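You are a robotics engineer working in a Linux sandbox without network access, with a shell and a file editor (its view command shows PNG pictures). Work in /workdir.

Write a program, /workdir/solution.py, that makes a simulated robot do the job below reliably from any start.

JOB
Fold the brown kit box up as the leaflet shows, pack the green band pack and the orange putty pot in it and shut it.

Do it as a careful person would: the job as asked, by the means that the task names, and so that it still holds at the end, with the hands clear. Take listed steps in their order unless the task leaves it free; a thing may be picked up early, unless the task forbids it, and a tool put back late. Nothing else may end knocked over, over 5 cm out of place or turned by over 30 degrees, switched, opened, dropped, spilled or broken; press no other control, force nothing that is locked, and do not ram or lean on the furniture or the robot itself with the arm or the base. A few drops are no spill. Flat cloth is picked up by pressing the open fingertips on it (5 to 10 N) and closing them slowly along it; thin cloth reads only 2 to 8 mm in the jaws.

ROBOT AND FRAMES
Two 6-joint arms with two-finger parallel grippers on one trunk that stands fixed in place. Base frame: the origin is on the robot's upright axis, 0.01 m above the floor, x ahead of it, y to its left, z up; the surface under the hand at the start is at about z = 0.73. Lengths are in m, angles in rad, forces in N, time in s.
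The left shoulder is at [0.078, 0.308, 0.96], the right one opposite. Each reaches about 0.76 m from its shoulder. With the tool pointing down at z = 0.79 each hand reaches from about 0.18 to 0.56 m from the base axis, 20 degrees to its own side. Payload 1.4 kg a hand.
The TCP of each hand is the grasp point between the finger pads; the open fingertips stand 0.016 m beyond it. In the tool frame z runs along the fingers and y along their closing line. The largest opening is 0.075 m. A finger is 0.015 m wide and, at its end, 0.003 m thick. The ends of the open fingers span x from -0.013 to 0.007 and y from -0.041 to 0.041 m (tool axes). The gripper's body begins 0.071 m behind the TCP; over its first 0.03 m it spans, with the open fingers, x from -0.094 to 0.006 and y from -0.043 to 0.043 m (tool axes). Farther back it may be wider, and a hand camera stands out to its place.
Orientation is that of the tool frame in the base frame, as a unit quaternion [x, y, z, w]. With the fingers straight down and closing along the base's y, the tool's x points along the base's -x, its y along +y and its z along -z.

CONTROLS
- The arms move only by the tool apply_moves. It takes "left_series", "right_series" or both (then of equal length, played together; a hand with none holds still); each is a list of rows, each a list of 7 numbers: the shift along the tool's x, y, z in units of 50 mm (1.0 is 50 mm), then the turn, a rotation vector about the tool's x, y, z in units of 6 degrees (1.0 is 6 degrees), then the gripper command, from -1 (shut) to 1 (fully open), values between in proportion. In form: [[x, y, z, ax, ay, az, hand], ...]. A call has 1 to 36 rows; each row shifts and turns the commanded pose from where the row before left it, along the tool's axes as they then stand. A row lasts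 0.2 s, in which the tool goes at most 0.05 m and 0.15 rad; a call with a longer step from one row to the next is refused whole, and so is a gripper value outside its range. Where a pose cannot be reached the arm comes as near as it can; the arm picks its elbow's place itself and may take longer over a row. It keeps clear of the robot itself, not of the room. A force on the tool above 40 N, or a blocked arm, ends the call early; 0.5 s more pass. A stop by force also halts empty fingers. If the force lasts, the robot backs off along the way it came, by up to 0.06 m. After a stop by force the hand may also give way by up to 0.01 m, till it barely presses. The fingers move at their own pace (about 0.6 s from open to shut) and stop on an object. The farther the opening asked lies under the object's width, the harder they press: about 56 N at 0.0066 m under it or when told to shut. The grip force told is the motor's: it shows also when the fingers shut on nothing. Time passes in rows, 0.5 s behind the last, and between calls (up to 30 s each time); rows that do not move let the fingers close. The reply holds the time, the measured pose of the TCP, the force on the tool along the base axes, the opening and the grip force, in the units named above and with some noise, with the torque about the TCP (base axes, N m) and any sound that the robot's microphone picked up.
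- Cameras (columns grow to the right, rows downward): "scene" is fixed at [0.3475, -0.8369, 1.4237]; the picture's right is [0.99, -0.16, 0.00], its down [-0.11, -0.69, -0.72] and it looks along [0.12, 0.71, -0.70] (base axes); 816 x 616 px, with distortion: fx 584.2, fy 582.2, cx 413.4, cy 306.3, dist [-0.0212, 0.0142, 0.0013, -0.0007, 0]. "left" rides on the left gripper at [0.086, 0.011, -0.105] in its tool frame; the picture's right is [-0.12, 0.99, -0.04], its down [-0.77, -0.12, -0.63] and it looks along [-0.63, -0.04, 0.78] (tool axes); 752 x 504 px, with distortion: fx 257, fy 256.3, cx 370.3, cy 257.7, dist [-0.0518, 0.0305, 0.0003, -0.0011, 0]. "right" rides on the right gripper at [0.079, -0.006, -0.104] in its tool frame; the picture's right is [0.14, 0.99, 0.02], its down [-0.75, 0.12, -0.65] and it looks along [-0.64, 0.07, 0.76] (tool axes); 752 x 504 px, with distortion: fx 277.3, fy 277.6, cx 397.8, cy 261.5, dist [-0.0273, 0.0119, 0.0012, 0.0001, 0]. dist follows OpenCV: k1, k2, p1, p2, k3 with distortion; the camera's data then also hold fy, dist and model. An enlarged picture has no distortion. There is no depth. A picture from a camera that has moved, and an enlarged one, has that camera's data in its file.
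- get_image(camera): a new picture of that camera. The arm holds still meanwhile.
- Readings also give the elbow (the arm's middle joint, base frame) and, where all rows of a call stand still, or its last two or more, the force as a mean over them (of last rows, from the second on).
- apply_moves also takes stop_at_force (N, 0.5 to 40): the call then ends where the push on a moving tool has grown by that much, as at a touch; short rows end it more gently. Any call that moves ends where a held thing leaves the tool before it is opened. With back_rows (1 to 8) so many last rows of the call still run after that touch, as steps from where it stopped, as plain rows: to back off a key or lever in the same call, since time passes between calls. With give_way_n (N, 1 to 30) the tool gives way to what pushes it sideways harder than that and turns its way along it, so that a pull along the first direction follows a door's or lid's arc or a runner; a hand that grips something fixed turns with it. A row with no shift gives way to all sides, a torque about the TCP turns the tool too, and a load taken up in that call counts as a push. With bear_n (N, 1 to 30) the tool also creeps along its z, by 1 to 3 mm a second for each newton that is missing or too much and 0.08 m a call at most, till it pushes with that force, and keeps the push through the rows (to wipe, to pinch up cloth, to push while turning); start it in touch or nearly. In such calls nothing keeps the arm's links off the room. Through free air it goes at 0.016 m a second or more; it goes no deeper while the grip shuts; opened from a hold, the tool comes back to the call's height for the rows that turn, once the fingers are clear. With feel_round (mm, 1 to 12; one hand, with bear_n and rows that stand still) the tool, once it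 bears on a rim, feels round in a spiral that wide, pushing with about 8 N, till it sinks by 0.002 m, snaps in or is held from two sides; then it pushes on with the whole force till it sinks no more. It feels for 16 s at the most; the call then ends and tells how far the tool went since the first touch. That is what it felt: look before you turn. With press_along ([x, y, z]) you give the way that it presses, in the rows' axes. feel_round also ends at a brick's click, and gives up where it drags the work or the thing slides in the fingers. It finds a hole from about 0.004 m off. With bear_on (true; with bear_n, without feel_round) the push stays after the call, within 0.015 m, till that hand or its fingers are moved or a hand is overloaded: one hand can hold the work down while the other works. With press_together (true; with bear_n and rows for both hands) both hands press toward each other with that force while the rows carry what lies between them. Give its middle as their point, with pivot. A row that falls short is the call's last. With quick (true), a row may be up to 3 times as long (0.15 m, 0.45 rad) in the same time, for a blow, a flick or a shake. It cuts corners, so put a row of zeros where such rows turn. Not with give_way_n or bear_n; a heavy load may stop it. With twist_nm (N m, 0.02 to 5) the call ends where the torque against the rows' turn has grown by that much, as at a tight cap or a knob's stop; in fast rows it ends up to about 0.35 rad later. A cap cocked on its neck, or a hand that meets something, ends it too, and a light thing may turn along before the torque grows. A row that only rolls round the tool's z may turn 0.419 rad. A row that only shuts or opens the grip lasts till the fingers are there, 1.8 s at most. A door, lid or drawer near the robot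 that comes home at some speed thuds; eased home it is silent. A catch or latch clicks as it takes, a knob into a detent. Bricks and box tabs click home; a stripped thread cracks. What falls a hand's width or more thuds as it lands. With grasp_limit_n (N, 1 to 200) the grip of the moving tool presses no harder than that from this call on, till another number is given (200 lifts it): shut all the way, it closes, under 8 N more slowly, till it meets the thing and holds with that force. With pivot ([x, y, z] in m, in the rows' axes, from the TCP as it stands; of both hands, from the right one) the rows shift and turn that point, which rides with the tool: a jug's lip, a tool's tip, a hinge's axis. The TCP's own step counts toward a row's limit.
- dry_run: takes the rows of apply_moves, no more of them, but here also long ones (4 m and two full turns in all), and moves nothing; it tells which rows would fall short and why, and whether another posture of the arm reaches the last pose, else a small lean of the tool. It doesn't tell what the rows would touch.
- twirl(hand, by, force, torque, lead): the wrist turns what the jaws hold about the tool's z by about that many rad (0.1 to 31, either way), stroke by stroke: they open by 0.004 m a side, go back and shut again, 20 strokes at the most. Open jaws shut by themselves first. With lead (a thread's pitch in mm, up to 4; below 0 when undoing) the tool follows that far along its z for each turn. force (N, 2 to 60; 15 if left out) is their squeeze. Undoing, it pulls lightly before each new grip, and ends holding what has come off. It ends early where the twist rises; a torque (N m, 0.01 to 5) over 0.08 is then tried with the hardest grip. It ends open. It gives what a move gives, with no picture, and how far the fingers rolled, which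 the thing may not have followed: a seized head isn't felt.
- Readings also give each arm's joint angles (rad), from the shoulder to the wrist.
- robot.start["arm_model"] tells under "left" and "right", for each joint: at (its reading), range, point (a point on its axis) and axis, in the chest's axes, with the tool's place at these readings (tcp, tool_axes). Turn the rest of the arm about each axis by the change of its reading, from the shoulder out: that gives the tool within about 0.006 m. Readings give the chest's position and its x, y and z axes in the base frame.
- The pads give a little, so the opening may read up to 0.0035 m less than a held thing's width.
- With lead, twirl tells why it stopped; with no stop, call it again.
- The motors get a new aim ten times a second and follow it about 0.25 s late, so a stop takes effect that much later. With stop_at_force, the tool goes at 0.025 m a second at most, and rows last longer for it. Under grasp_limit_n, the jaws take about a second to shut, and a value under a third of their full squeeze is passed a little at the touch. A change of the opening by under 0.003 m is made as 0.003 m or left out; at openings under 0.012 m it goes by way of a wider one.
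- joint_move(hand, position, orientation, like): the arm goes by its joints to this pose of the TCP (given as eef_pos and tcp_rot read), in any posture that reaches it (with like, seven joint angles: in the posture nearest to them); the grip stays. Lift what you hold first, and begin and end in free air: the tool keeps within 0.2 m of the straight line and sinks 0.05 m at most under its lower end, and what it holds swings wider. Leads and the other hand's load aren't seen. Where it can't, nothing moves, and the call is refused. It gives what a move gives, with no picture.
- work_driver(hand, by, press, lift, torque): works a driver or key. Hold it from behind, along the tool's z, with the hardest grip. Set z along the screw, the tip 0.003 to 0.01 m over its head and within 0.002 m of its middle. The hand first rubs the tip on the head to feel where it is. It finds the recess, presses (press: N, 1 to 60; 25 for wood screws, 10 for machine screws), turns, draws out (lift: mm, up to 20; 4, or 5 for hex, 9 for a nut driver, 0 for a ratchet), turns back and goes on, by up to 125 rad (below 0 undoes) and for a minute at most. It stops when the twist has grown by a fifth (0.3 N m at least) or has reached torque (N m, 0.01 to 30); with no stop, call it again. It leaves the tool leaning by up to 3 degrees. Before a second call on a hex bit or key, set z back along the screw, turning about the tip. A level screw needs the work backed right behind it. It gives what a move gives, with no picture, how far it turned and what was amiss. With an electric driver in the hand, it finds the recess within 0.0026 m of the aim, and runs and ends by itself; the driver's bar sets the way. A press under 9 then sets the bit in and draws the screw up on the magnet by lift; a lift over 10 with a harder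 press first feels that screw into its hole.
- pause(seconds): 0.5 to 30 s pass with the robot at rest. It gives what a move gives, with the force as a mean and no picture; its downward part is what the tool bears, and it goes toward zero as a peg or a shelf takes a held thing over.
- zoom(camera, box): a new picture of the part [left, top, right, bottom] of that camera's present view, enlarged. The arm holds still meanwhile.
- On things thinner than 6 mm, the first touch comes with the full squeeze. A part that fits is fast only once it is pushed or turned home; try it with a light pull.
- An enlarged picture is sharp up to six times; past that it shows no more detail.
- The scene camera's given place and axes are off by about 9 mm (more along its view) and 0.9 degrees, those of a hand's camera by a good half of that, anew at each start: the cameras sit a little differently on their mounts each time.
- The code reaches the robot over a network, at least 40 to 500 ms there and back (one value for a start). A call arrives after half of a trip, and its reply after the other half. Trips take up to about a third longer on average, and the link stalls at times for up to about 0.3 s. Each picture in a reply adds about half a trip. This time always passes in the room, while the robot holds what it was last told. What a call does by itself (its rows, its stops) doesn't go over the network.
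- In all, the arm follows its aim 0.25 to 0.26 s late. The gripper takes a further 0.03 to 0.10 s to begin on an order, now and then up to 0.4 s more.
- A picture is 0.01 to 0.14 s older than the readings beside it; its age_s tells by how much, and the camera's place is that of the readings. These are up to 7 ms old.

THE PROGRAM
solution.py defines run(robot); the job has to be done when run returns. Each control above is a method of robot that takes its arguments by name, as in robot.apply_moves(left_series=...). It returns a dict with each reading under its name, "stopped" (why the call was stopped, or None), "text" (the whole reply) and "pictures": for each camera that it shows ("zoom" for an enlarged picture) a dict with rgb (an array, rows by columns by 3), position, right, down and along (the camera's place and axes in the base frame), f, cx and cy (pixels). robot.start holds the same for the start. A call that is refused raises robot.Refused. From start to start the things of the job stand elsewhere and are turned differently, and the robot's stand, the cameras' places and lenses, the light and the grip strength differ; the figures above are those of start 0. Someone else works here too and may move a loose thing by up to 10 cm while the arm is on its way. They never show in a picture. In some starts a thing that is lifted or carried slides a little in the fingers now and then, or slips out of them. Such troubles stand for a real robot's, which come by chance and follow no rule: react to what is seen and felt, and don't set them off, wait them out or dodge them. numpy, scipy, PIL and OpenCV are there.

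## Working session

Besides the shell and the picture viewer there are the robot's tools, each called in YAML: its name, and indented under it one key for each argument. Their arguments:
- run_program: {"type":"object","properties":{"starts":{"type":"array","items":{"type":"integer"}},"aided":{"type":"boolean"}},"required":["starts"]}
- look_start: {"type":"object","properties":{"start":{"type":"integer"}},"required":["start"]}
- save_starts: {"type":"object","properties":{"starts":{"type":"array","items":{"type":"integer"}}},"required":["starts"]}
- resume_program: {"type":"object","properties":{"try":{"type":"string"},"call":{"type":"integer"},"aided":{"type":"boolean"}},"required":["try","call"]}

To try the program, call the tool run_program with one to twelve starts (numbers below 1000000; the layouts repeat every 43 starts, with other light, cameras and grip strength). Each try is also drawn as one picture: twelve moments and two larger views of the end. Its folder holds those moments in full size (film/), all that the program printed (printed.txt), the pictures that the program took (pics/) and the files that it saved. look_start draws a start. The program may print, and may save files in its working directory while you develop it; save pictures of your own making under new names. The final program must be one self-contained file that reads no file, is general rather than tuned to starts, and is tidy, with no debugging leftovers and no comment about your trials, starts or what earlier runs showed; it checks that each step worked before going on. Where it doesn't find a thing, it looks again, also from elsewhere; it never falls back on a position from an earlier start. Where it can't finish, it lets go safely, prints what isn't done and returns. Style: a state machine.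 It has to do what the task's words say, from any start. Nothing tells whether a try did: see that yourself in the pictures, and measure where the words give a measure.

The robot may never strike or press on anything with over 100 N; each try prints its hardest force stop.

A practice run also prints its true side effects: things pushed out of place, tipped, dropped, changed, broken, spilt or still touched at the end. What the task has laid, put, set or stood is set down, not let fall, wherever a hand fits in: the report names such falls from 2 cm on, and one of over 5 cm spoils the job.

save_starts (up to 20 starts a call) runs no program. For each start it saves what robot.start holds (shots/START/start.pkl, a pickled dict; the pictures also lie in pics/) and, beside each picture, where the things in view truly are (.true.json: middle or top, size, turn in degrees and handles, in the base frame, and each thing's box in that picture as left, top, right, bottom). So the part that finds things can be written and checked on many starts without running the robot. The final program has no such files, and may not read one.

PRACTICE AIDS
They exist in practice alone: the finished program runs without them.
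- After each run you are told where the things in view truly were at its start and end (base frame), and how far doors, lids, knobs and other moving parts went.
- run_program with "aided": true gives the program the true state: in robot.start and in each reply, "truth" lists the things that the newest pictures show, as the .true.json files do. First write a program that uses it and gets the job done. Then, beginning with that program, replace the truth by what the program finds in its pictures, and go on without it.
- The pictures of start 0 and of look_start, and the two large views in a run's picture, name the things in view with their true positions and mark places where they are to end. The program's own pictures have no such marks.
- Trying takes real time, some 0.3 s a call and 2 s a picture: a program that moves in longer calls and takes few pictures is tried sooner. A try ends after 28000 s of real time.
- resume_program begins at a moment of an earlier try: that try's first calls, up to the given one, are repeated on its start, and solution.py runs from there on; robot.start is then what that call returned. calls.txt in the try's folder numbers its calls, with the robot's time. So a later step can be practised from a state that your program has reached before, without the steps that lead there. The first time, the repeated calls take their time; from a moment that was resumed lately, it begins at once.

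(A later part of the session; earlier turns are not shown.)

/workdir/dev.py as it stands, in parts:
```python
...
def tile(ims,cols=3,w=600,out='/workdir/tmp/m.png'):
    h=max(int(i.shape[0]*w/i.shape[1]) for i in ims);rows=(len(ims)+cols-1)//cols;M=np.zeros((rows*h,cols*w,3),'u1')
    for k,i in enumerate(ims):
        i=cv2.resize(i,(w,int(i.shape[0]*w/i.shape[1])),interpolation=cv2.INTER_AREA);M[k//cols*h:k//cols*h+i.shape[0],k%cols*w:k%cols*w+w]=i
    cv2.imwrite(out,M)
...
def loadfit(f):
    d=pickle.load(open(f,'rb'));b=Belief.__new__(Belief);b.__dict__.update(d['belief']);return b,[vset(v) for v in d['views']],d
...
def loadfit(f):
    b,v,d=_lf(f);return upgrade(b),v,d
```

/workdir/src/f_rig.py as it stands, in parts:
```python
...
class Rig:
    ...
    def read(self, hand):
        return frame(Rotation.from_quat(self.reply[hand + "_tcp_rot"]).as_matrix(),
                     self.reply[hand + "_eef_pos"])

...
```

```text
truly, at the start (base frame, m): brown kit box middle [0.347, -0.038, 0.741], turned -150.0 degrees; green band pack middle [0.555, 0.166, 0.759], turned 102.0 degrees; brown kit box inside top [0.348, -0.039, 0.743], turned -150.0 degrees; orange putty pot middle [0.521, 0.071, 0.762], turned 143.0 degrees; suction unit middle [0.286, 0.3, 0.798], turned -177.0 degrees; brown kit box right lid wing middle [0.359, -0.278, 0.741], turned to 0.0 degrees (shut 90.0, open 0.0); brown kit box lid middle [0.451, -0.222, 0.741], turned to 0.0 degrees (shut 90.0, open 0.0); brown kit box left front ear middle [0.397, 0.114, 0.741], turned to -0.0 degrees (shut 90.0, open 0.0); brown kit box lid flap middle [0.499, -0.307, 0.741], turned to 0.0 degrees (shut 90.0, open 0.0); muscle stimulator middle [0.527, 0.326, 0.798], turned -175.0 degrees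; brown kit box inner wall middle [0.264, 0.108, 0.741], turned to -0.0 degrees (shut 90.0, open 0.0); brown kit box right back ear middle [0.297, -0.19, 0.741], turned to 0.0 degrees (shut 90.0, open 0.0); brown kit box wall top middle [0.279, 0.082, 0.741], turned to -0.0 degrees (shut 90.0, open 0.0); blue shorts middle [0.379, -0.494, 0.773], its own corners (two of the hem, then the upper outer ends) [[0.327, -0.49, 0.741], [0.344, -0.608, 0.741], [0.453, -0.612, 0.745], [0.466, -0.461, 0.743]], the middle of its top edge [0.404, -0.571, 0.741], 19% lying open; brown kit box back wall middle [0.4, -0.132, 0.741], turned to -0.0 degrees (shut 90.0, open 0.0); brown kit box front wall middle [0.294, 0.056, 0.741], turned to -0.0 degrees (shut 90.0, open 0.0)
truly, at the end (base frame, m): brown kit box middle [0.379, 0.025, 0.741], turned -176.0 degrees; red plug middle [0.154, 0.476, 0.757], turned -84.0 degrees; blue plug middle [0.151, 0.507, 0.757], turned 94.0 degrees; black plug middle [0.157, 0.445, 0.757], turned 94.0 degrees; yellow plug middle [0.159, 0.414, 0.757], turned 93.0 degrees; blue shorts middle [0.379, -0.494, 0.773], its own corners (two of the hem, then the upper outer ends) [[0.327, -0.49, 0.741], [0.344, -0.608, 0.741], [0.453, -0.612, 0.745], [0.466, -0.461, 0.743]], the middle of its top edge [0.404, -0.571, 0.741], 19% lying open; red lead middle [0.382, 0.495, 0.753]; blue lead middle [0.379, 0.527, 0.753]; black lead middle [0.385, 0.464, 0.753]; green plug middle [0.162, 0.384, 0.757], turned 95.0 degrees; suction unit middle [0.286, 0.3, 0.798], turned -177.0 degrees; yellow lead middle [0.387, 0.434, 0.753]; green lead middle [0.39, 0.403, 0.753]; electrotherapy board middle [0.39, 0.405, 0.745], turned -175.0 degrees; muscle stimulator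 middle [0.527, 0.326, 0.798], turned -175.0 degrees; red plug middle [0.61, 0.515, 0.757], turned -85.0 degrees
truly, parts that move: brown kit box right lid wing turns from 90 (shut) to 0 (open) degrees: 0 at the start, 0 to 159.9 on the way, 95.4 at the end; brown kit box lid turns from 90 (shut) to 0 (open) degrees: 0 at the start, 0 to 94.7 on the way, 94.7 at the end; brown kit box left front ear turns from 90 (shut) to 0 (open) degrees: -0 at the start, -17.3 to 140.1 on the way, 89.6 at the end; brown kit box lid flap turns from 90 (shut) to 0 (open) degrees: 0 at the start, 0 to 122.4 on the way, 85.1 at the end; brown kit box inner wall turns from 90 (shut) to 0 (open) degrees: -0 at the start, -3.5 to 109.5 on the way, 87.2 at the end; brown kit box right back ear turns from 90 (shut) to 0 (open) degrees: 0 at the start, -22.2 to 161.8 on the way, 89.5 at the end; brown kit box wall top turns from 90 (shut) to 0 (open) degrees: -0 at the start, -0.7 to 97.8 on the way, 92 at the end; brown kit box back wall turns from 90 (shut) to 0 (open) degrees: -0 at the start, -1.9 to 90.6 on the way, 87.8 at the end

start 27: the program ran to its end; ended at 2057 s after 843 calls; force stops 0; side effects: none; picture: runs/091_start27/film.png
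truly, at the start (base frame, m): brown kit box middle [0.424, 0.017, 0.734], turned -147.0 degrees; green band pack middle [0.596, 0.194, 0.751], turned 101.0 degrees; brown kit box inside top [0.425, 0.015, 0.735], turned -147.0 degrees; orange putty pot middle [0.643, 0.071, 0.754], turned -177.0 degrees; suction unit middle [0.34, 0.337, 0.791], turned -173.0 degrees; brown kit box inner wall middle [0.333, 0.158, 0.734], turned to -0.0 degrees (shut 90.0, open 0.0); brown kit box wall top middle [0.349, 0.133, 0.734], turned to -0.0 degrees (shut 90.0, open 0.0); brown kit box front wall middle [0.365, 0.108, 0.734], turned to -0.0 degrees (shut 90.0, open 0.0); brown kit box left front ear middle [0.465, 0.171, 0.734], turned to -0.0 degrees (shut 90.0, open 0.0); brown kit box right side middle [0.325, -0.047, 0.734], turned to 0.0 degrees (shut 90.0, open 0.0); brown kit box right back ear middle [0.383, -0.137, 0.734], turned to 0.0 degrees (shut 90.0, open 0.0); brown kit box right front ear middle [0.267, 0.043, 0.734], turned to -0.0 degrees (shut 90.0, open 0.0); brown kit box back wall middle [0.483, -0.074, 0.734], turned to -0.0 degrees (shut 90.0, open 0.0); brown kit box right lid wing middle [0.45, -0.222, 0.734], turned to 0.0 degrees (shut 90.0, open 0.0); brown kit box left side middle [0.523, 0.081, 0.734], turned to 0.0 degrees (shut 90.0, open 0.0); electrotherapy board middle [0.458, 0.443, 0.737], turned -173.0 degrees
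truly, at the end (base frame, m): electrotherapy board middle [0.458, 0.443, 0.737], turned -173.0 degrees; blue shorts middle [0.482, -0.456, 0.765], its own corners (two of the hem, then the upper outer ends) [[0.43, -0.454, 0.733], [0.451, -0.571, 0.734], [0.56, -0.571, 0.737], [0.568, -0.42, 0.735]], the middle of its top edge [0.51, -0.532, 0.734], 19% lying open; brown kit box wall top middle [0.379, 0.135, 0.787], turned to 88.5 degrees (shut 90.0, open 0.0); brown kit box front wall middle [0.379, 0.138, 0.76], turned to 89.5 degrees (shut 90.0, open 0.0); brown kit box lid flap middle [0.38, 0.127, 0.758], turned to 85.1 degrees (shut 90.0, open 0.0)
truly, parts that move: brown kit box inner wall turns from 90 (shut) to 0 (open) degrees: -0 at the start, -6.3 to 109.7 on the way, 90.7 at the end; brown kit box wall top turns from 90 (shut) to 0 (open) degrees: -0 at the start, -0.4 to 97.4 on the way, 88.5 at the end; brown kit box front wall turns from 90 (shut) to 0 (open) degrees: -0 at the start, -1 to 95.5 on the way, 89.5 at the end; brown kit box left front ear turns from 90 (shut) to 0 (open) degrees: -0 at the start, -65.6 to 136.4 on the way, 89.6 at the end; brown kit box right side turns from 90 (shut) to 0 (open) degrees: 0 at the start, 0 to 146.3 on the way, 90.2 at the end; brown kit box right back ear turns from 90 (shut) to 0 (open) degrees: 0 at the start, -27.9 to 161.7 on the way, 89.7 at the end; brown kit box right front ear turns from 90 (shut) to 0 (open) degrees: -0 at the start, -27.9 to 130.6 on the way, 89.6 at the end; brown kit box back wall turns from 90 (shut) to 0 (open) degrees: -0 at the start, -1.4 to 90.8 on the way, 87.8 at the end

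start 28: the program ran to its end; ended at 1987 s after 876 calls; force stops 0; side effects: none; picture: runs/091_start28/film.png
truly, at the start (base frame, m): brown kit box middle [0.424, -0.189, 0.748], turned -158.0 degrees; green band pack middle [0.622, 0.021, 0.766], turned -71.0 degrees; brown kit box inside top [0.425, -0.191, 0.75], turned -158.0 degrees; orange putty pot middle [0.665, -0.077, 0.769], turned 67.0 degrees; blue plug middle [0.264, 0.346, 0.764], turned 92.0 degrees; red plug middle [0.266, 0.315, 0.764], turned -86.0 degrees; black plug middle [0.268, 0.284, 0.764], turned 92.0 degrees; brown kit box right side middle [0.314, -0.234, 0.748], turned to 0.0 degrees (shut 90.0, open 0.0); yellow plug middle [0.269, 0.253, 0.764], turned 92.0 degrees; brown kit box right back ear middle [0.355, -0.333, 0.748], turned to 0.0 degrees (shut 90.0, open 0.0); brown kit box right front ear middle [0.274, -0.134, 0.748], turned to -0.0 degrees (shut 90.0, open 0.0); green plug middle [0.271, 0.223, 0.764], turned 93.0 degrees; blue lead middle [0.492, 0.359, 0.76]; brown kit box back wall middle [0.465, -0.29, 0.748], turned to -0.0 degrees (shut 90.0, open 0.0); brown kit box front wall middle [0.384, -0.089, 0.748], turned to -0.0 degrees (shut 90.0, open 0.0); red lead middle [0.495, 0.328, 0.76]
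truly, at the end (base frame, m): brown kit box middle [0.388, -0.129, 0.748], turned 172.0 degrees; brown kit box inside top [0.388, -0.131, 0.75], turned 172.0 degrees; green plug middle [0.271, 0.223, 0.764], turned 93.0 degrees; brown kit box right back ear middle [0.316, -0.198, 0.775], turned to 89.5 degrees (shut 90.0, open 0.0); blue lead middle [0.492, 0.359, 0.76]; blue shorts middle [0.462, -0.661, 0.78], its own corners (two of the hem, then the upper outer ends) [[0.411, -0.655, 0.748], [0.424, -0.774, 0.748], [0.532, -0.781, 0.752], [0.55, -0.631, 0.75]], the middle of its top edge [0.485, -0.739, 0.748], 19% lying open; brown kit box back wall middle [0.377, -0.211, 0.775], turned to 87.8 degrees (shut 90.0, open 0.0); red lead middle [0.495, 0.328, 0.76]; brown kit box lid middle [0.387, -0.136, 0.798], turned to 94.7 degrees (shut 90.0, open 0.0); suction unit middle [0.374, 0.14, 0.805], turned -177.0 degrees; brown kit box right lid wing middle [0.303, -0.122, 0.777], turned to 95.2 degrees (shut 90.0, open 0.0); brown kit box right side middle [0.297, -0.116, 0.775], turned to 89.9 degrees (shut 90.0, open 0.0); electrotherapy board middle [0.499, 0.237, 0.752], turned -177.0 degrees
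truly, parts that move: brown kit box right side turns from 90 (shut) to 0 (open) degrees: 0 at the start, 0 to 146.9 on the way, 89.9 at the end; brown kit box right back ear turns from 90 (shut) to 0 (open) degrees: 0 at the start, -28.2 to 164.9 on the way, 89.5 at the end; brown kit box right front ear turns from 90 (shut) to 0 (open) degrees: -0 at the start, -28.2 to 124.1 on the way, 89.6 at the end; brown kit box back wall turns from 90 (shut) to 0 (open) degrees: -0 at the start, -2 to 90.7 on the way, 87.8 at the end; brown kit box front wall turns from 90 (shut) to 0 (open) degrees: -0 at the start, -0 to 92.1 on the way, 89.6 at the end; brown kit box wall top turns from 90 (shut) to 0 (open) degrees: -0 at the start, -0.2 to 97.3 on the way, 80 at the end; brown kit box right lid wing turns from 90 (shut) to 0 (open) degrees: 0 at the start, 0 to 162.5 on the way, 95.2 at the end; brown kit box inner wall turns from 90 (shut) to 0 (open) degrees: -0 at the start, -0 to 117.4 on the way, 99.1 at the end

start 29: the program ran to its end; ended at 1511 s after 737 calls; force stops 0; side effects: none; picture: runs/091_start29/film.png
truly, at the start (base frame, m): brown kit box middle [0.336, -0.217, 0.735], turned 165.0 degrees; green band pack middle [0.573, 0.031, 0.753], turned 79.0 degrees; brown kit box inside top [0.336, -0.219, 0.737], turned 165.0 degrees; orange putty pot middle [0.536, -0.083, 0.756], turned -72.0 degrees; blue lead middle [0.422, 0.387, 0.747]; red lead middle [0.424, 0.356, 0.747]; black lead middle [0.425, 0.324, 0.747]; yellow lead middle [0.426, 0.294, 0.747]; green lead middle [0.426, 0.263, 0.747]; electrotherapy board middle [0.426, 0.265, 0.739], turned -179.0 degrees; brown kit box back wall middle [0.308,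 -0.322, 0.735], turned to -0.0 degrees (shut 90.0, open 0.0); blue plug middle [0.194, 0.381, 0.751], turned 91.0 degrees; red plug middle [0.195, 0.35, 0.751], turned -87.0 degrees; brown kit box right side middle [0.222, -0.187, 0.735], turned to 0.0 degrees (shut 90.0, open 0.0); brown kit box right back ear middle [0.194, -0.291, 0.735], turned to 0.0 degrees (shut 90.0, open 0.0); brown kit box front wall middle [0.365, -0.113, 0.735], turned to -0.0 degrees (shut 90.0, open 0.0)
truly, at the end (base frame, m): brown kit box middle [0.386, -0.089, 0.735], turned -177.0 degrees; blue shorts middle [0.364, -0.632, 0.767], its own corners (two of the hem, then the upper outer ends) [[0.312, -0.625, 0.735], [0.322, -0.744, 0.735], [0.431, -0.754, 0.739], [0.452, -0.604, 0.737]], the middle of its top edge [0.384, -0.71, 0.735], 19% lying open; blue lead middle [0.422, 0.387, 0.747]; yellow lead middle [0.426, 0.294, 0.747]; green lead middle [0.426, 0.263, 0.747]; suction unit middle [0.298, 0.171, 0.792], turned -179.0 degrees; electrotherapy board middle [0.426, 0.265, 0.739], turned -179.0 degrees; brown kit box right back ear middle [0.328, -0.17, 0.762], turned to 89.5 degrees (shut 90.0, open 0.0); brown kit box back wall middle [0.39, -0.171, 0.762], turned to 87.8 degrees (shut 90.0, open 0.0); brown kit box right lid wing middle [0.301, -0.097, 0.765], turned to 93.0 degrees (shut 90.0, open 0.0)
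truly, parts that move: brown kit box back wall turns from 90 (shut) to 0 (open) degrees: -0 at the start, -0.7 to 90.7 on the way, 87.8 at the end; brown kit box right side turns from 90 (shut) to 0 (open) degrees: 0 at the start, 0 to 147.1 on the way, 90.1 at the end; brown kit box right back ear turns from 90 (shut) to 0 (open) degrees: 0 at the start, -28.8 to 157.2 on the way, 89.5 at the end; brown kit box front wall turns from 90 (shut) to 0 (open) degrees: -0 at the start, -0 to 91.7 on the way, 89.6 at the end; brown kit box left side turns from 90 (shut) to 0 (open) degrees: 0 at the start, 0 to 145.8 on the way, 89.7 at the end; brown kit box left back ear turns from 90 (shut) to 0 (open) degrees: 0 at the start, -26.4 to 164.5 on the way, 95.6 at the end; brown kit box wall top turns from 90 (shut) to 0 (open) degrees: -0 at the start, -0.3 to 80.6 on the way, 76.9 at the end; brown kit box right front ear turns from 90 (shut) to 0 (open) degrees: -0 at the start, -28.9 to 135.2 on the way, 89.6 at the end

start 30: the program ran to its end; ended at 1748 s after 828 calls; force stops 0; side effects: none; picture: runs/091_start30/film.png
truly, at the start (base frame, m): brown kit box middle [0.382, -0.2, 0.75], turned 172.0 degrees; green band pack middle [0.66, -0.11, 0.767], turned 57.0 degrees; brown kit box inside top [0.382, -0.202, 0.751], turned 172.0 degrees; orange putty pot middle [0.634, -0.21, 0.77], turned -162.0 degrees; blue plug middle [0.339, 0.304, 0.765], turned 82.0 degrees; red plug middle [0.335, 0.273, 0.765], turned -96.0 degrees; black plug middle [0.331, 0.243, 0.765], turned 82.0 degrees; brown kit box right back ear middle [0.25, -0.29, 0.75], turned to 0.0 degrees (shut 90.0, open 0.0); yellow plug middle [0.327, 0.212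, 0.765], turned 82.0 degrees; brown kit box right side middle [0.265, -0.184, 0.75], turned to 0.0 degrees (shut 90.0, open 0.0); brown kit box back wall middle [0.367, -0.307, 0.75], turned to -0.0 degrees (shut 90.0, open 0.0); green plug middle [0.324, 0.181, 0.765], turned 83.0 degrees; brown kit box right lid wing middle [0.246, -0.398, 0.75], turned to 0.0 degrees (shut 90.0, open 0.0); brown kit box lid middle [0.353, -0.409, 0.75], turned to 0.0 degrees (shut 90.0, open 0.0); brown kit box right front ear middle [0.28, -0.077, 0.75], turned to -0.0 degrees (shut 90.0, open 0.0); brown kit box front wall middle [0.397, -0.093, 0.75], turned to -0.0 degrees (shut 90.0, open 0.0)
truly, at the end (base frame, m): brown kit box middle [0.394, -0.209, 0.75], turned -176.0 degrees; brown kit box inside top [0.394, -0.211, 0.751], turned -176.0 degrees; brown kit box right back ear middle [0.337, -0.292, 0.776], turned to 89.5 degrees (shut 90.0, open 0.0); blue plug middle [0.339, 0.304, 0.765], turned 82.0 degrees; red plug middle [0.335, 0.273, 0.765], turned -96.0 degrees; brown kit box back wall middle [0.399, -0.292, 0.776], turned to 87.8 degrees (shut 90.0, open 0.0); black plug middle [0.331, 0.243, 0.765], turned 82.0 degrees; brown kit box right lid wing middle [0.308, -0.22, 0.779], turned to 93.8 degrees (shut 90.0, open 0.0); brown kit box right side middle [0.302, -0.215, 0.776], turned to 89.8 degrees (shut 90.0, open 0.0); brown kit box lid middle [0.394, -0.216, 0.799], turned to 94.7 degrees (shut 90.0, open 0.0); blue shorts middle [0.357, -0.723, 0.781], its own corners (two of the hem, then the upper outer ends) [[0.308, -0.708, 0.75], [0.3, -0.827, 0.75], [0.406, -0.853, 0.753], [0.449, -0.708, 0.751]], the middle of its top edge [0.366, -0.803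, 0.75], 19% lying open; yellow plug middle [0.327, 0.212, 0.765], turned 82.0 degrees; green plug middle [0.324, 0.181, 0.765], turned 83.0 degrees; brown kit box left lid wing middle [0.478, -0.208, 0.779], turned to 97.4 degrees (shut 90.0, open 0.0); brown kit box wall top middle [0.388, -0.131, 0.803], turned to 86.8 degrees (shut 90.0, open 0.0); brown kit box left side middle [0.485, -0.203, 0.776], turned to 89.7 degrees (shut 90.0, open 0.0)
truly, parts that move: brown kit box right back ear turns from 90 (shut) to 0 (open) degrees: 0 at the start, -33.7 to 154 on the way, 89.5 at the end; brown kit box right side turns from 90 (shut) to 0 (open) degrees: 0 at the start, 0 to 148.2 on the way, 89.8 at the end; brown kit box back wall turns from 90 (shut) to 0 (open) degrees: -0 at the start, -1.9 to 90.6 on the way, 87.8 at the end; brown kit box right lid wing turns from 90 (shut) to 0 (open) degrees: 0 at the start, 0 to 162.2 on the way, 93.8 at the end; brown kit box lid turns from 90 (shut) to 0 (open) degrees: 0 at the start, -0.1 to 94.7 on the way, 94.7 at the end; brown kit box right front ear turns from 90 (shut) to 0 (open) degrees: -0 at the start, -33.8 to 130.2 on the way, 89.6 at the end; brown kit box front wall turns from 90 (shut) to 0 (open) degrees: -0 at the start, -1.7 to 91.2 on the way, 89.5 at the end; brown kit box left back ear turns from 90 (shut) to 0 (open) degrees: 0 at the start, -19.8 to 164.7 on the way, 89.6 at the end

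start 52: the program ran to its end; ended at 1187 s after 508 calls; force stops 0; side effects: kit box is still touched; kit box inner is still touched; picture: runs/091_start52/film.png
truly, at the start (base frame, m): brown kit box middle [0.403, -0.193, 0.745], turned -178.0 degrees; green band pack middle [0.657, 0.011, 0.762], turned -90.0 degrees; brown kit box inside top [0.403, -0.195, 0.746], turned -178.0 degrees; orange putty pot middle [0.635, -0.112, 0.765], turned -140.0 degrees; blue plug middle [0.31, 0.4, 0.76], turned 86.0 degrees; red plug middle [0.308, 0.369, 0.76], turned -92.0 degrees; black plug middle [0.307, 0.338, 0.76], turned 86.0 degrees; yellow plug middle [0.305, 0.307, 0.76], turned 86.0 degrees; brown kit box back wall middle [0.406, -0.302, 0.745], turned to 0.0 degrees (shut 90.0, open 0.0); brown kit box right back ear middle [0.288, -0.304, 0.745], turned to -0.0 degrees (shut 90.0, open 0.0); brown kit box lid middle [0.408, -0.404, 0.746], turned to 0.5 degrees (shut 90.0, open 0.0); green plug middle [0.303, 0.276, 0.76], turned 86.0 degrees; brown kit box right lid wing middle [0.301, -0.411, 0.746], turned to -0.0 degrees (shut 90.0, open 0.0); brown kit box right side middle [0.284, -0.197, 0.745], turned to 0.0 degrees (shut 90.0, open 0.0); brown kit box left back ear middle [0.523, -0.298, 0.745], turned to -0.0 degrees (shut 90.0, open 0.0); brown kit box left lid wing middle [0.516, -0.405, 0.746], turned to -0.0 degrees (shut 90.0, open 0.0)
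truly, at the end (base frame, m): brown kit box middle [0.264, -0.547, 1.032], turned 177.0 degrees; green band pack middle [0.657, 0.011, 0.762], turned -90.0 degrees; brown kit box inside top [0.264, -0.547, 1.034], turned 177.0 degrees; orange putty pot middle [0.635, -0.112, 0.765], turned -140.0 degrees; brown kit box inner wall middle [0.264, -0.468, 1.005], turned to 69.6 degrees (shut 90.0, open 0.0); brown kit box front wall middle [0.26, -0.476, 0.973], turned to 74.8 degrees (shut 90.0, open 0.0); brown kit box wall top middle [0.263, -0.45, 0.985], turned to 49.5 degrees (shut 90.0, open 0.0); brown kit box right front ear middle [0.199, -0.477, 0.99], turned to 88.4 degrees (shut 90.0, open 0.0); brown kit box left front ear middle [0.323, -0.483, 0.973], turned to 88.4 degrees (shut 90.0, open 0.0); brown kit box right side middle [0.176, -0.52, 1.058], turned to 88.8 degrees (shut 90.0, open 0.0); brown kit box left side middle [0.358, -0.53, 1.034], turned to 88.8 degrees (shut 90.0, open 0.0); brown kit box left back ear middle [0.335, -0.571, 1.102], turned to 92.3 degrees (shut 90.0, open 0.0); brown kit box right back ear middle [0.211, -0.57, 1.126], turned to 74.1 degrees (shut 90.0, open 0.0); brown kit box back wall middle [0.272, -0.609, 1.12], turned to -1.8 degrees (shut 90.0, open 0.0); brown kit box lid middle [0.28, -0.67, 1.202], turned to -0.8 degrees (shut 90.0, open 0.0); brown kit box right lid wing middle [0.174, -0.667, 1.219], turned to 0.4 degrees (shut 90.0, open 0.0)
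truly, parts that move: brown kit box back wall turns from 90 (shut) to 0 (open) degrees: 0 at the start, -2.1 to 3 on the way, -1.8 at the end; brown kit box right back ear turns from 90 (shut) to 0 (open) degrees: -0 at the start, -25.5 to 155.6 on the way, 74.1 at the end; brown kit box lid turns from 90 (shut) to 0 (open) degrees: 0.5 at the start, -1.1 to 0.5 on the way, -0.8 at the end; brown kit box right lid wing turns from 90 (shut) to 0 (open) degrees: -0 at the start, -0 to 0.5 on the way, 0.4 at the end; brown kit box right side turns from 90 (shut) to 0 (open) degrees: 0 at the start, 0 to 145.4 on the way, 88.8 at the end; brown kit box left back ear turns from 90 (shut) to 0 (open) degrees: -0 at the start, -21.4 to 159.6 on the way, 92.3 at the end; brown kit box left lid wing turns from 90 (shut) to 0 (open) degrees: -0 at the start, -0 to -0 on the way, 0 at the end; brown kit box lid flap turns from 90 (shut) to 0 (open) degrees: 0.1 at the start, -1.4 to 2.5 on the way, 0 at the end
Not done: creasing the lid's wings and flap, and all that follows it (the box does not look as expected).
```

```bash
cd /workdir; ./S 091; for s in 20 52; do echo == $s; grep -n "heard" runs/091_start$s/log.txt | cut -c1-200; done; grep -h "heard" runs/09[01]_start*/log.txt | sed 's/^#[0-9]* //' | cut -c1-150 | sort | uniq -c | sort -rn | head -20
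```

```text
20 sides@19 uncover@80 sides@101 ears@216 front@332 wings@457 back@708 pack@763 [#841 box does not look as expected] [#845 box does not look as expected] [#849 box does not look as expected] [#853 box does not look as expected] [#857 box does not look as expected] [#861 box does not look as expected] [#865 box does not look as expected] [#869 box does not look as expected] [#873 box does not look as expected] Not done: packing the band pack and the putty pot, and all that follows it (the box does not look as expected).
21 sides@21 ears@143 front@248 wings@368 back@535 pack@591 [#640 a move was cut short] shut@674 check@708 None@718 
22 sides@20 [#120 a move was cut short] ears@180 [#277 left arm finds no free way] front@322 wings@442 back@605 pack@667 [#724 fingertips met nothing] shut@761 check@795 None@805 
23 sides@20 ears@169 front@278 wings@413 back@568 pack@628 shut@676 check@716 None@726 
24 sides@21 ears@251 [#340 left arm finds no free way] front@385 wings@505 back@772 pack@834 shut@881 check@915 [#924 a move was cut short] None@943 
25 sides@21 [#98 a move was cut short] [#168 box does not look as expected] Not done: folding the sides up, and all that follows it (the far panel does not stay folded).
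26 sides@20 ears@177 front@281 [#389 a move was cut short] wings@479 back@665 pack@728 shut@768 check@809 None@817 
27 sides@19 ears@169 front@276 [#349 jaws do not hold rolled wall] wings@449 back@698 pack@755 shut@797 check@833 None@842 
28 sides@20 ears@143 [#246 left arm finds no free way] front@292 wings@416 back@662 pack@730 [#776 a move was cut short] shut@819 check@865 None@875 
29 sides@21 ears@164 front@282 wings@399 back@585 pack@649 shut@693 check@726 None@736 
30 sides@21 ears@132 front@256 [#317 hands have no room for next step] [#426 a move was cut short] wings@457 back@666 pack@735 shut@784 check@817 None@827 
52 sides@20 uncover@82 sides@103 uncover@103 sides@126 ears@180 front@305 wings@430 [#434 box does not look as expected] [#444 box does not look as expected] [#453 box does not look as expected] [#462 box does not look as expected] [#471 box does not look as expected] [#480 box does not look as expected] [#489 box does not look as expected] [#498 box does not look as expected] [#507 box does not look as expected] Not done: creasing the lid's wings and flap, and all that follows it (the box does not look as expected).
== 20
318:#452 TEXT None ['heard: click, click']
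== 52
304:#424 TEXT None ['heard: click, click']
     21 TEXT None ['heard: click, click']
```

```bash
cd /workdir && awk -F'[# ]' '$2>=425 && $2<=470' runs/091_start20/log.txt | cut -c1-190 | grep -v stand; echo; awk -F'[# ]' '$2>=405 && $2<=445' runs/091_start52/log.txt | cut -c1-190| grep -v stand
```

```text
#427 t893.7 right tip [-7.5 61.5  3. ] lag [2.  2.5 4.8] F [-1.8 -2.1  7.1] gap 0.0 44.6 tilt [-27.6 -29. ]
#428 t895.1 left tip [20.4 80.9 28.2] lag [-2.5  9.9 -1. ] F [ 0.4 -0.4  0.9] gap 8.4 33.2 tilt [4.5 0.7]
#428 t895.1 right tip [-7.4 70.1 14.5] lag [ 1.8 -1.4 -2.3] F [ 1.2 -0.1 -3.3] gap 0.0 44.0 tilt [-27.8 -30.1]
#429 t896.5 left tip [22.  81.9 29. ] lag [-4.5 28.7 -2. ] F [-7.4  9.8 -0.2] gap 8.4 33.6 tilt [4.4 0.7]
#429 t896.5 right tip [-6.8 75.2 15.7] lag [  1.8 -17.2 -12.5] F [-2.3 -9.4  2.4] gap 0.0 44.2 tilt [-27.9 -29.4]
#430 t898.1 left tip [22.3 81.4 28.5] lag [-7.7 45.8 -5.6] F [7.3 6.4 2.9] gap 8.4 33.8 tilt [4.3 1. ]
#430 t898.1 right tip [-6.7 77.4 15.3] lag [  1.7 -29.3 -25. ] F [ -1.7 -12.7   5. ] gap 0.0 44.5 tilt [-27.7 -29.4]
#431 A front=90 rim=59 inner=120
#432 t900.3 left tip [22.8 82.9 28.4] lag [-4.8 35.6 -3.5] F [4.  5.9 3.7] gap 8.4 34.0 tilt [4.4 0.8]
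#432 t900.3 right tip [-6.3 77.4 15. ] lag [  2.2 -21.8 -17.2] F [ 0.6 -8.1  1.1] gap 0.0 44.4 tilt [-28.  -29.1]
#433 t902.1 left tip [22.1 81.  28.5] lag [-5.6 33.7 -3.4] F [8.6 3.4 1.6] gap 8.4 34.0 tilt [4.3 1.3]
#433 t902.1 right tip [-11.7  75.2   3.5] lag [ 7.9 -6.6  0.6] F [-0.3 -7.  10.2] gap 0.0 44.3 tilt [-27.  -28.6]
#434 t904.5 left tip [22.1 81.  28.5] lag [-5.6 33.6 -3.4] F [7.2 3.1 1.8] gap 8.4 33.9 tilt [4.3 1.3]
#434 t904.5 right tip [-14.9  72.2  -0.9] lag [31.3 30.3 34.5] F [ 1.  -6.5 18.5] gap 0.0 44.7 tilt [-26.5 -28.3]
#435 t905.9 left tip [22.1 82.4 28.1] lag [-1.9 17.3 -1.5] F [ 8.5 -2.2  1.2] gap 8.4 34.7 tilt [4.2 1. ]
#435 t905.9 right tip [-14.6  71.3  -1.8] lag [34.5 44.4 41.6] F [-1.7 -6.7 21.7] gap 0.0 44.2 tilt [-26.4 -28.1]
#436 roomiest 3.9 14 Hold left [60. 75.] lean [-4.  5.] x [-0.8  0.6] Still
#439 fit l 0.72 [396. -38.] -6 d [ 3.  6. -3.] 0  
#440 A front=90 rim=59 inner=120
#445 t919.7 left tip [60.4 74.4 57.3] lag [-0.2 -0.4  4.3] F [ 3.4 -2.7  6.9] gap 0.0 41.2 tilt [-4.3  5.4]
#446 t921.7 left tip [57.1 76.4 46.5] lag [-1.9 -0.  21.6] F [ 0.1 -0.9 30.2] gap 0.0 41.3 tilt [-3.3  5.1]
#446 t921.7 right tip [-20.5  64.9  -2.1] lag [34.2 44.6 41.1] F [ 0.  -5.  19.6] gap 0.0 44.3 tilt [-26.2 -28.2]
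#447 A front=90 rim=66 inner=114
#449 A front=90 rim=74 inner=106
#451 A front=90 rim=77 inner=103
#452 TEXT None ['heard: click, click']
#453 A front=90 rim=80 inner=100
#457 fit lr 0.72 [383. -37.] -9 d [-15.  -1. -22.] 0 tilt6 rim=81/75 inner=99/104
#457 CK front t935
#457 CK wings t935
#457 roomiest 18.5 1 Grip right near at0 f1 p-1 g0
#461 fit r 0.68 [439.  61.] 5 d [-5. -0. -3.] 0  rim=81/74 inner=99/105
#464 fit r 0.55 [443.  57.] 5 d [-1. -4. -3.] 0  rim=81/74 inner=99/105
#465 t967.7 right tip [-91.7   0.5  27.8] lag [-0.2  0.3  1.8] F [1.5 2.7 0.8] gap 2.3 31.4 tilt [ 0.  -0.5]
#466 t969.7 left tip [-139.2  429.7  239.5] lag [ 0.  -0.8 -0. ] F [3.3 1.8 2.1] gap 0.0 41.5 tilt [-10.2  -6.8]
#466 t969.7 right tip [-131.6   38.3   29. ] lag [2.4 0.6 1.3] F [-4.5 -7.5  0.8] gap 2.3 31.4 tilt [-0.4 -0.8]
#469 fit rs 0.66 [401.  92.] 1 d [ 2.  3. -3.] 0  rim=81/74 inner=99/105
#469 roomiest 12.4 10 Prise right far wing at3 f1 p8 g62 Hold left [ -65. -213.] lean [-13.   8.] x [-0.6 -0.8]

#405 t818.8 left tip [17.6 73.5 35.8] lag [-6.  34.1 -3.1] F [-9.3 13.1  0.2] gap 9.2 29.7 tilt [-13.    2.9]
#405 t818.8 right tip [-22.1  78.2  14.8] lag [  1.1 -12.7 -14.4] F [-1.  -9.2  1.2] gap 0.0 40.7 tilt [-24.1 -38.7]
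#406 t820.8 left tip [17.8 68.5 35.8] lag [-15.4  76.5 -21.5] F [ 6.9 10.2  1.3] gap 9.7 32.0 tilt [-13.2   4.1]
#406 t820.8 right tip [-22.8  79.7  15.5] lag [  2.1 -28.8 -41. ] F [  1.  -15.6  -0.3] gap 0.0 40.8 tilt [-23.7 -38.9]
#407 A front=90 rim=67 inner=113
#408 t823.0 left tip [17.9 73.1 34.8] lag [-5.7 33.6 -4.1] F [2.1 7.2 0.3] gap 9.2 29.4 tilt [-13.1   3.1]
#408 t823.0 right tip [-22.5  77.5  13.5] lag [  0.7 -13.4 -15.7] F [-0.1 -9.5  3.9] gap 0.0 40.4 tilt [-24.  -38.5]
#409 t824.7 left tip [17.4 75.  32.7] lag [-6.2 35.6 -6.4] F [-0.5  8.1 -5. ] gap 9.0 27.8 tilt [-13.    2.6]
#409 t824.7 right tip [-23.1  77.9   7.3] lag [8.9 1.1 8.3] F [ -0.2 -10.4  10. ] gap 0.0 41.0 tilt [-24.  -38.4]
#410 t826.7 left tip [16.6 74.  31.1] lag [-7.  34.6 -8. ] F [-10.4  12.9  -5.7] gap 8.8 31.1 tilt [-12.8   2.5]
#410 t826.7 right tip [-25.3  72.4  -0. ] lag [29.7 29.3 42. ] F [  0.1 -11.4  22.7] gap 0.0 40.5 tilt [-23.9 -37. ]
#411 t827.9 left tip [16.2 75.  31. ] lag [-2.8 17.1 -3.7] F [-11.2   9.1  -6.3] gap 8.8 31.0 tilt [-12.8   2.1]
#411 t827.9 right tip [-26.6  70.2  -1.5] lag [30.9 37.9 48.3] F [ 0.7 -4.  16.6] gap 0.0 40.5 tilt [-23.8 -36.8]
#412 roomiest 12.2 10 Hold left [-20.  75.] lean [-3.  4.] x [-0.8 -0.6] Still
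#414 fit l 0.75 [ 400. -118.] -15 d [-7.  4. -1.] 0  rim=57/68 inner=121/112
#415 A front=90 rim=68 inner=112
#423 t840.6 left tip [-21.4  76.   54.9] lag [-1.3  3.1  7.2] F [-0.9  1.3  8.3] gap 0.0 41.0 tilt [-3.9  3.9]
#424 TEXT None ['heard: click, click']
#424 t842.6 left tip [-25.   79.4  43.7] lag [  0.5 -24.4  25.4] F [ 1.3 -0.6 27.9] gap 0.0 41.0 tilt [-3.   3.1]
#424 t842.6 right tip [-30.1  68.5  -2. ] lag [30.5 37.5 47.6] F [ 1.8 -1.  15.1] gap 0.0 40.3 tilt [-23.3 -36.9]
#425 A front=90 rim=89 inner=92
#430 fit lr 0.45 [ 397. -128.] -15 d [ -5.  15. -24.] 0 tilt5 rim=81/89 inner=99/92
#430 CK front t848
#430 CK wings t848
#430 roomiest 17.8 1 Grip right near at-0 f1 p0 g0
#434 fit r 0.00 [612. 504.] -35 d [ 260.  576. -107.] -133 tilt63 nbe=90/74
#434 TROUBLE the box does not look as expected
#436 roomiest 13.2 3 Peer
#441 roomiest 48.3 6 Peer
#444 fit lr 0.15 [282. 592.] -43 d [-155.  740. -204.] -92 tilt79 rim=81/48 inner=99/124 nbe=90/74
#444 TROUBLE the box does not look as expected
#445 roomiest 23.0 4 Peer
```

```bash
cd /workdir && rm -f tmp/m.png; cat > tmp/v1.py <<'E'
exec(open('/workdir/dev.py').read())
tile([v.rgb[...,::-1] for f in sys.argv[1:] for v in loadfit('runs/'+f)[1]],2,752)
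E
python3 tmp/v1.py 091_start20/fit457.pkl 091_start52/fit430.pkl; for d in runs/09[01]_start* runs/089_start*; do n=$(grep -n "heard" $d/log.txt | head -1 | cut -d: -f1); [ -n "$n" ] && { echo -n "${d:5} "; head -$((n+2)) $d/log.txt | grep "right tip" | tail -1 | cut -d' ' -f5- | sed 's/gap.*tilt/tilt/' | tr '\n' ' '; tail -n +$n $d/log.txt | grep " fit " | head -1 | grep -o "d \[.*" | cut -c1-50; }; done
```

```text
090_start10 [-41.5  71.9  -4.6] lag [10.4 33.4 42.8] F [ 1.9 -3.8 17.1] tilt [-13.8 -39.7] d [-11.  -6.   2.] -1  rim=81/87 inner=99/92
090_start15 [-34.9  67.   -1.5] lag [27.9 36.8 35.4] F [ 1.9 -4.7 19.1] tilt [-18.8 -34.2] d [ 6. -9.  1.] -1  
090_start18 [-25.1  62.   -2.5] lag [38.6 37.6 38.7] F [ 2.9  0.8 12.7] tilt [-24.9 -35.2] d [  8. -10.   0.] 0  rim=81/86 inner=99/93
090_start43 [-39.   69.8   0.1] lag [24.7 31.4 42.4] F [ 1.4 -7.1 21.1] tilt [-21.7 -39.1] d [ 1. -1.  7.] -1  
090_start46 [-32.4  60.2  -5.2] lag [28.5 34.3 38.7] F [ 2.1  2.3 13.8] tilt [-23.  -34.8] d [ 2.  0. -3.] 1  
090_start54 [-48.2  66.6  -1.4] lag [23.7 34.3 37.7] F [-0.  -2.6 18. ] tilt [-16.3 -39.6] d [-3. -7. -2.] -1  
090_start56 [-28.9  66.5  -2.7] lag [32.7 36.1 36.8] F [ 0.  -1.2 16.2] tilt [-22.2 -34.4] d [-3. -3. -3.] 0  rim=81/85 inner=99/94
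090_start57 [-48.6  69.1   2. ] lag [10.3 24.8 29.9] F [ 0.  -5.1 18.4] tilt [-11.6 -40.2] d [4. 2. 2.] 0  
090_start59 [-20.3  62.3  -0.1] lag [33.5 32.1 35.1] F [ 1.7 -2.1 15.6] tilt [-23.1 -30.5] d [-1.  3.  0.] 1  
090_start8 [-7.  65.1 -0.9] lag [ 5.  20.  22.3] F [-0.1 -0.2 13.7] tilt [-12.  -36.6] d [ 1. -1.  4.] -1  
091_start20 [-20.5  64.9  -2.1] lag [34.2 44.6 41.1] F [ 0.  -5.  19.6] tilt [-26.2 -28.2] d [-15.  -1. -22.] 0 tilt6 rim=81/75 inner=99/104
091_start21 [-38.5  65.8  -1.6] lag [31.1 30.6 35.8] F [ 1.  -2.8 16.5] tilt [-22.8 -36.9] d [ 1. -2.  2.] 0  
091_start22 [-48.9  68.8  -1.6] lag [16.7 28.6 30.8] F [ 0.9 -4.3 19.4] tilt [-15.9 -39.6] d [5. 4. 1.] 0  rim=81/89 inner=99/90
091_start23 [-33.6  68.9  -1.9] lag [19.6 20.4 31.7] F [ 0.7 -0.8 18.2] tilt [-18.7 -38.5] d [-3. -0. -1.] 0  
091_start24 [-37.1  66.7  -2.2] lag [27.2 27.6 34.7] F [ 0.3 -1.4 16.3] tilt [-22.1 -38.7] d [2. 5. 1.] 1  
091_start26 [-28.   61.1  -6.6] lag [26.7 37.6 38.2] F [ 2.2 -0.7 13.5] tilt [-20.1 -30.5] d [  5. -15.   6.] -1  rim=81/92 inner=99/87
091_start27 [-53.8  66.2  -1. ] lag [13.6 45.1 43.4] F [ 0.2 -5.  19.5] tilt [ -9.2 -40.3] d [ 3. -2. -2.] 0  rim=81/89 inner=99/91
091_start28 [-31.8  67.6  -2.9] lag [27.2 27.2 30.2] F [ 0.5  0.5 14.4] tilt [-20.8 -35.9] d [ 5. -4. -0.] -2  
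091_start29 [-29.9  60.4  -2.4] lag [25.7 27.7 33.8] F [-0.2 -3.2 18. ] tilt [-17.8 -39.1] d [ 3. -7.  3.] -1  
091_start30 [58.2 74.  57.2] lag [-0.8 -2.   4.2] F [ 0.9 -0.1  6.4] tilt [5.3 2.3] d [-3.  2.  1.] 0  rim=81/87 inner=99/92
091_start52 [-30.1  68.5  -2. ] lag [30.5 37.5 47.6] F [ 1.8 -1.  15.1] tilt [-23.3 -36.9] d [ -5.  15. -24.] 0 tilt5 rim=81/89 inner=99/92
089_start1 [-28.5  68.7  -2.4] lag [28.1 30.  37. ] F [ 0.9 -1.3 15.7] tilt [-22.2 -35.3] d [-3. -1.  3.] -1  
089_start10 [-30.   75.3  -6.3] lag [17.  26.5 35.8] F [ 2.6 -0.2 13.3] tilt [-19.7 -37.2] d [-14.  -2.   5.] 0  rim=81/88 inner=99/91
089_start12 [-43.1  71.2  -2. ] lag [27.6 40.  43.2] F [ 0.2 -4.1 19.2] tilt [-19.6 -38.6] d [-0. -4. -1.] -1  rim=81/87 inner=99/92
089_start17 [-25.3  65.1  -4.8] lag [33.8 37.2 34.6] F [ 0.6 -0.4 14.6] tilt [-24.2 -29.8] d [1. 2. 2.] 1  rim=81/88 inner=99/91
089_start19 [-24.6  67.8  -3.1] lag [26.  36.2 36.9] F [ 1.3  0.8 12.7] tilt [-19.5 -30.2] d [-12.  -4.   3.] 0  
089_start2 [-31.9  70.5  -1.1] lag [29.9 30.2 36. ] F [ 0.3 -2.7 16.4] tilt [-21.5 -34.7] d [ 1. -6.  2.] -1  
089_start4 [-39.4  68.8  -2.7] lag [14.8 25.6 30.6] F [ 0.5 -1.6 13.9] tilt [-15.7 -39. ] d [ 6. -3.  2.] 0  
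089_start6 [-35.9  67.4  -2.4] lag [26.4 29.4 36.5] F [ 0.5 -1.5 15.6] tilt [-21.3 -37.1] d [-5. -1.  1.] 1  
089_start7 [-10.4  65.9  -3.9] lag [39.8 22.1 22.9] F [ 3.9 -0.7 11.3] tilt [-26.  -11.8] d [-5.  1.  1.] 0  
089_start8 [-0.6 75.5 -0.4] lag [ 8.8 20.8 24.6] F [-0.8 -4.3 19.8] tilt [-13.9 -37.3] d [-4. -0. -0.] 1  
```

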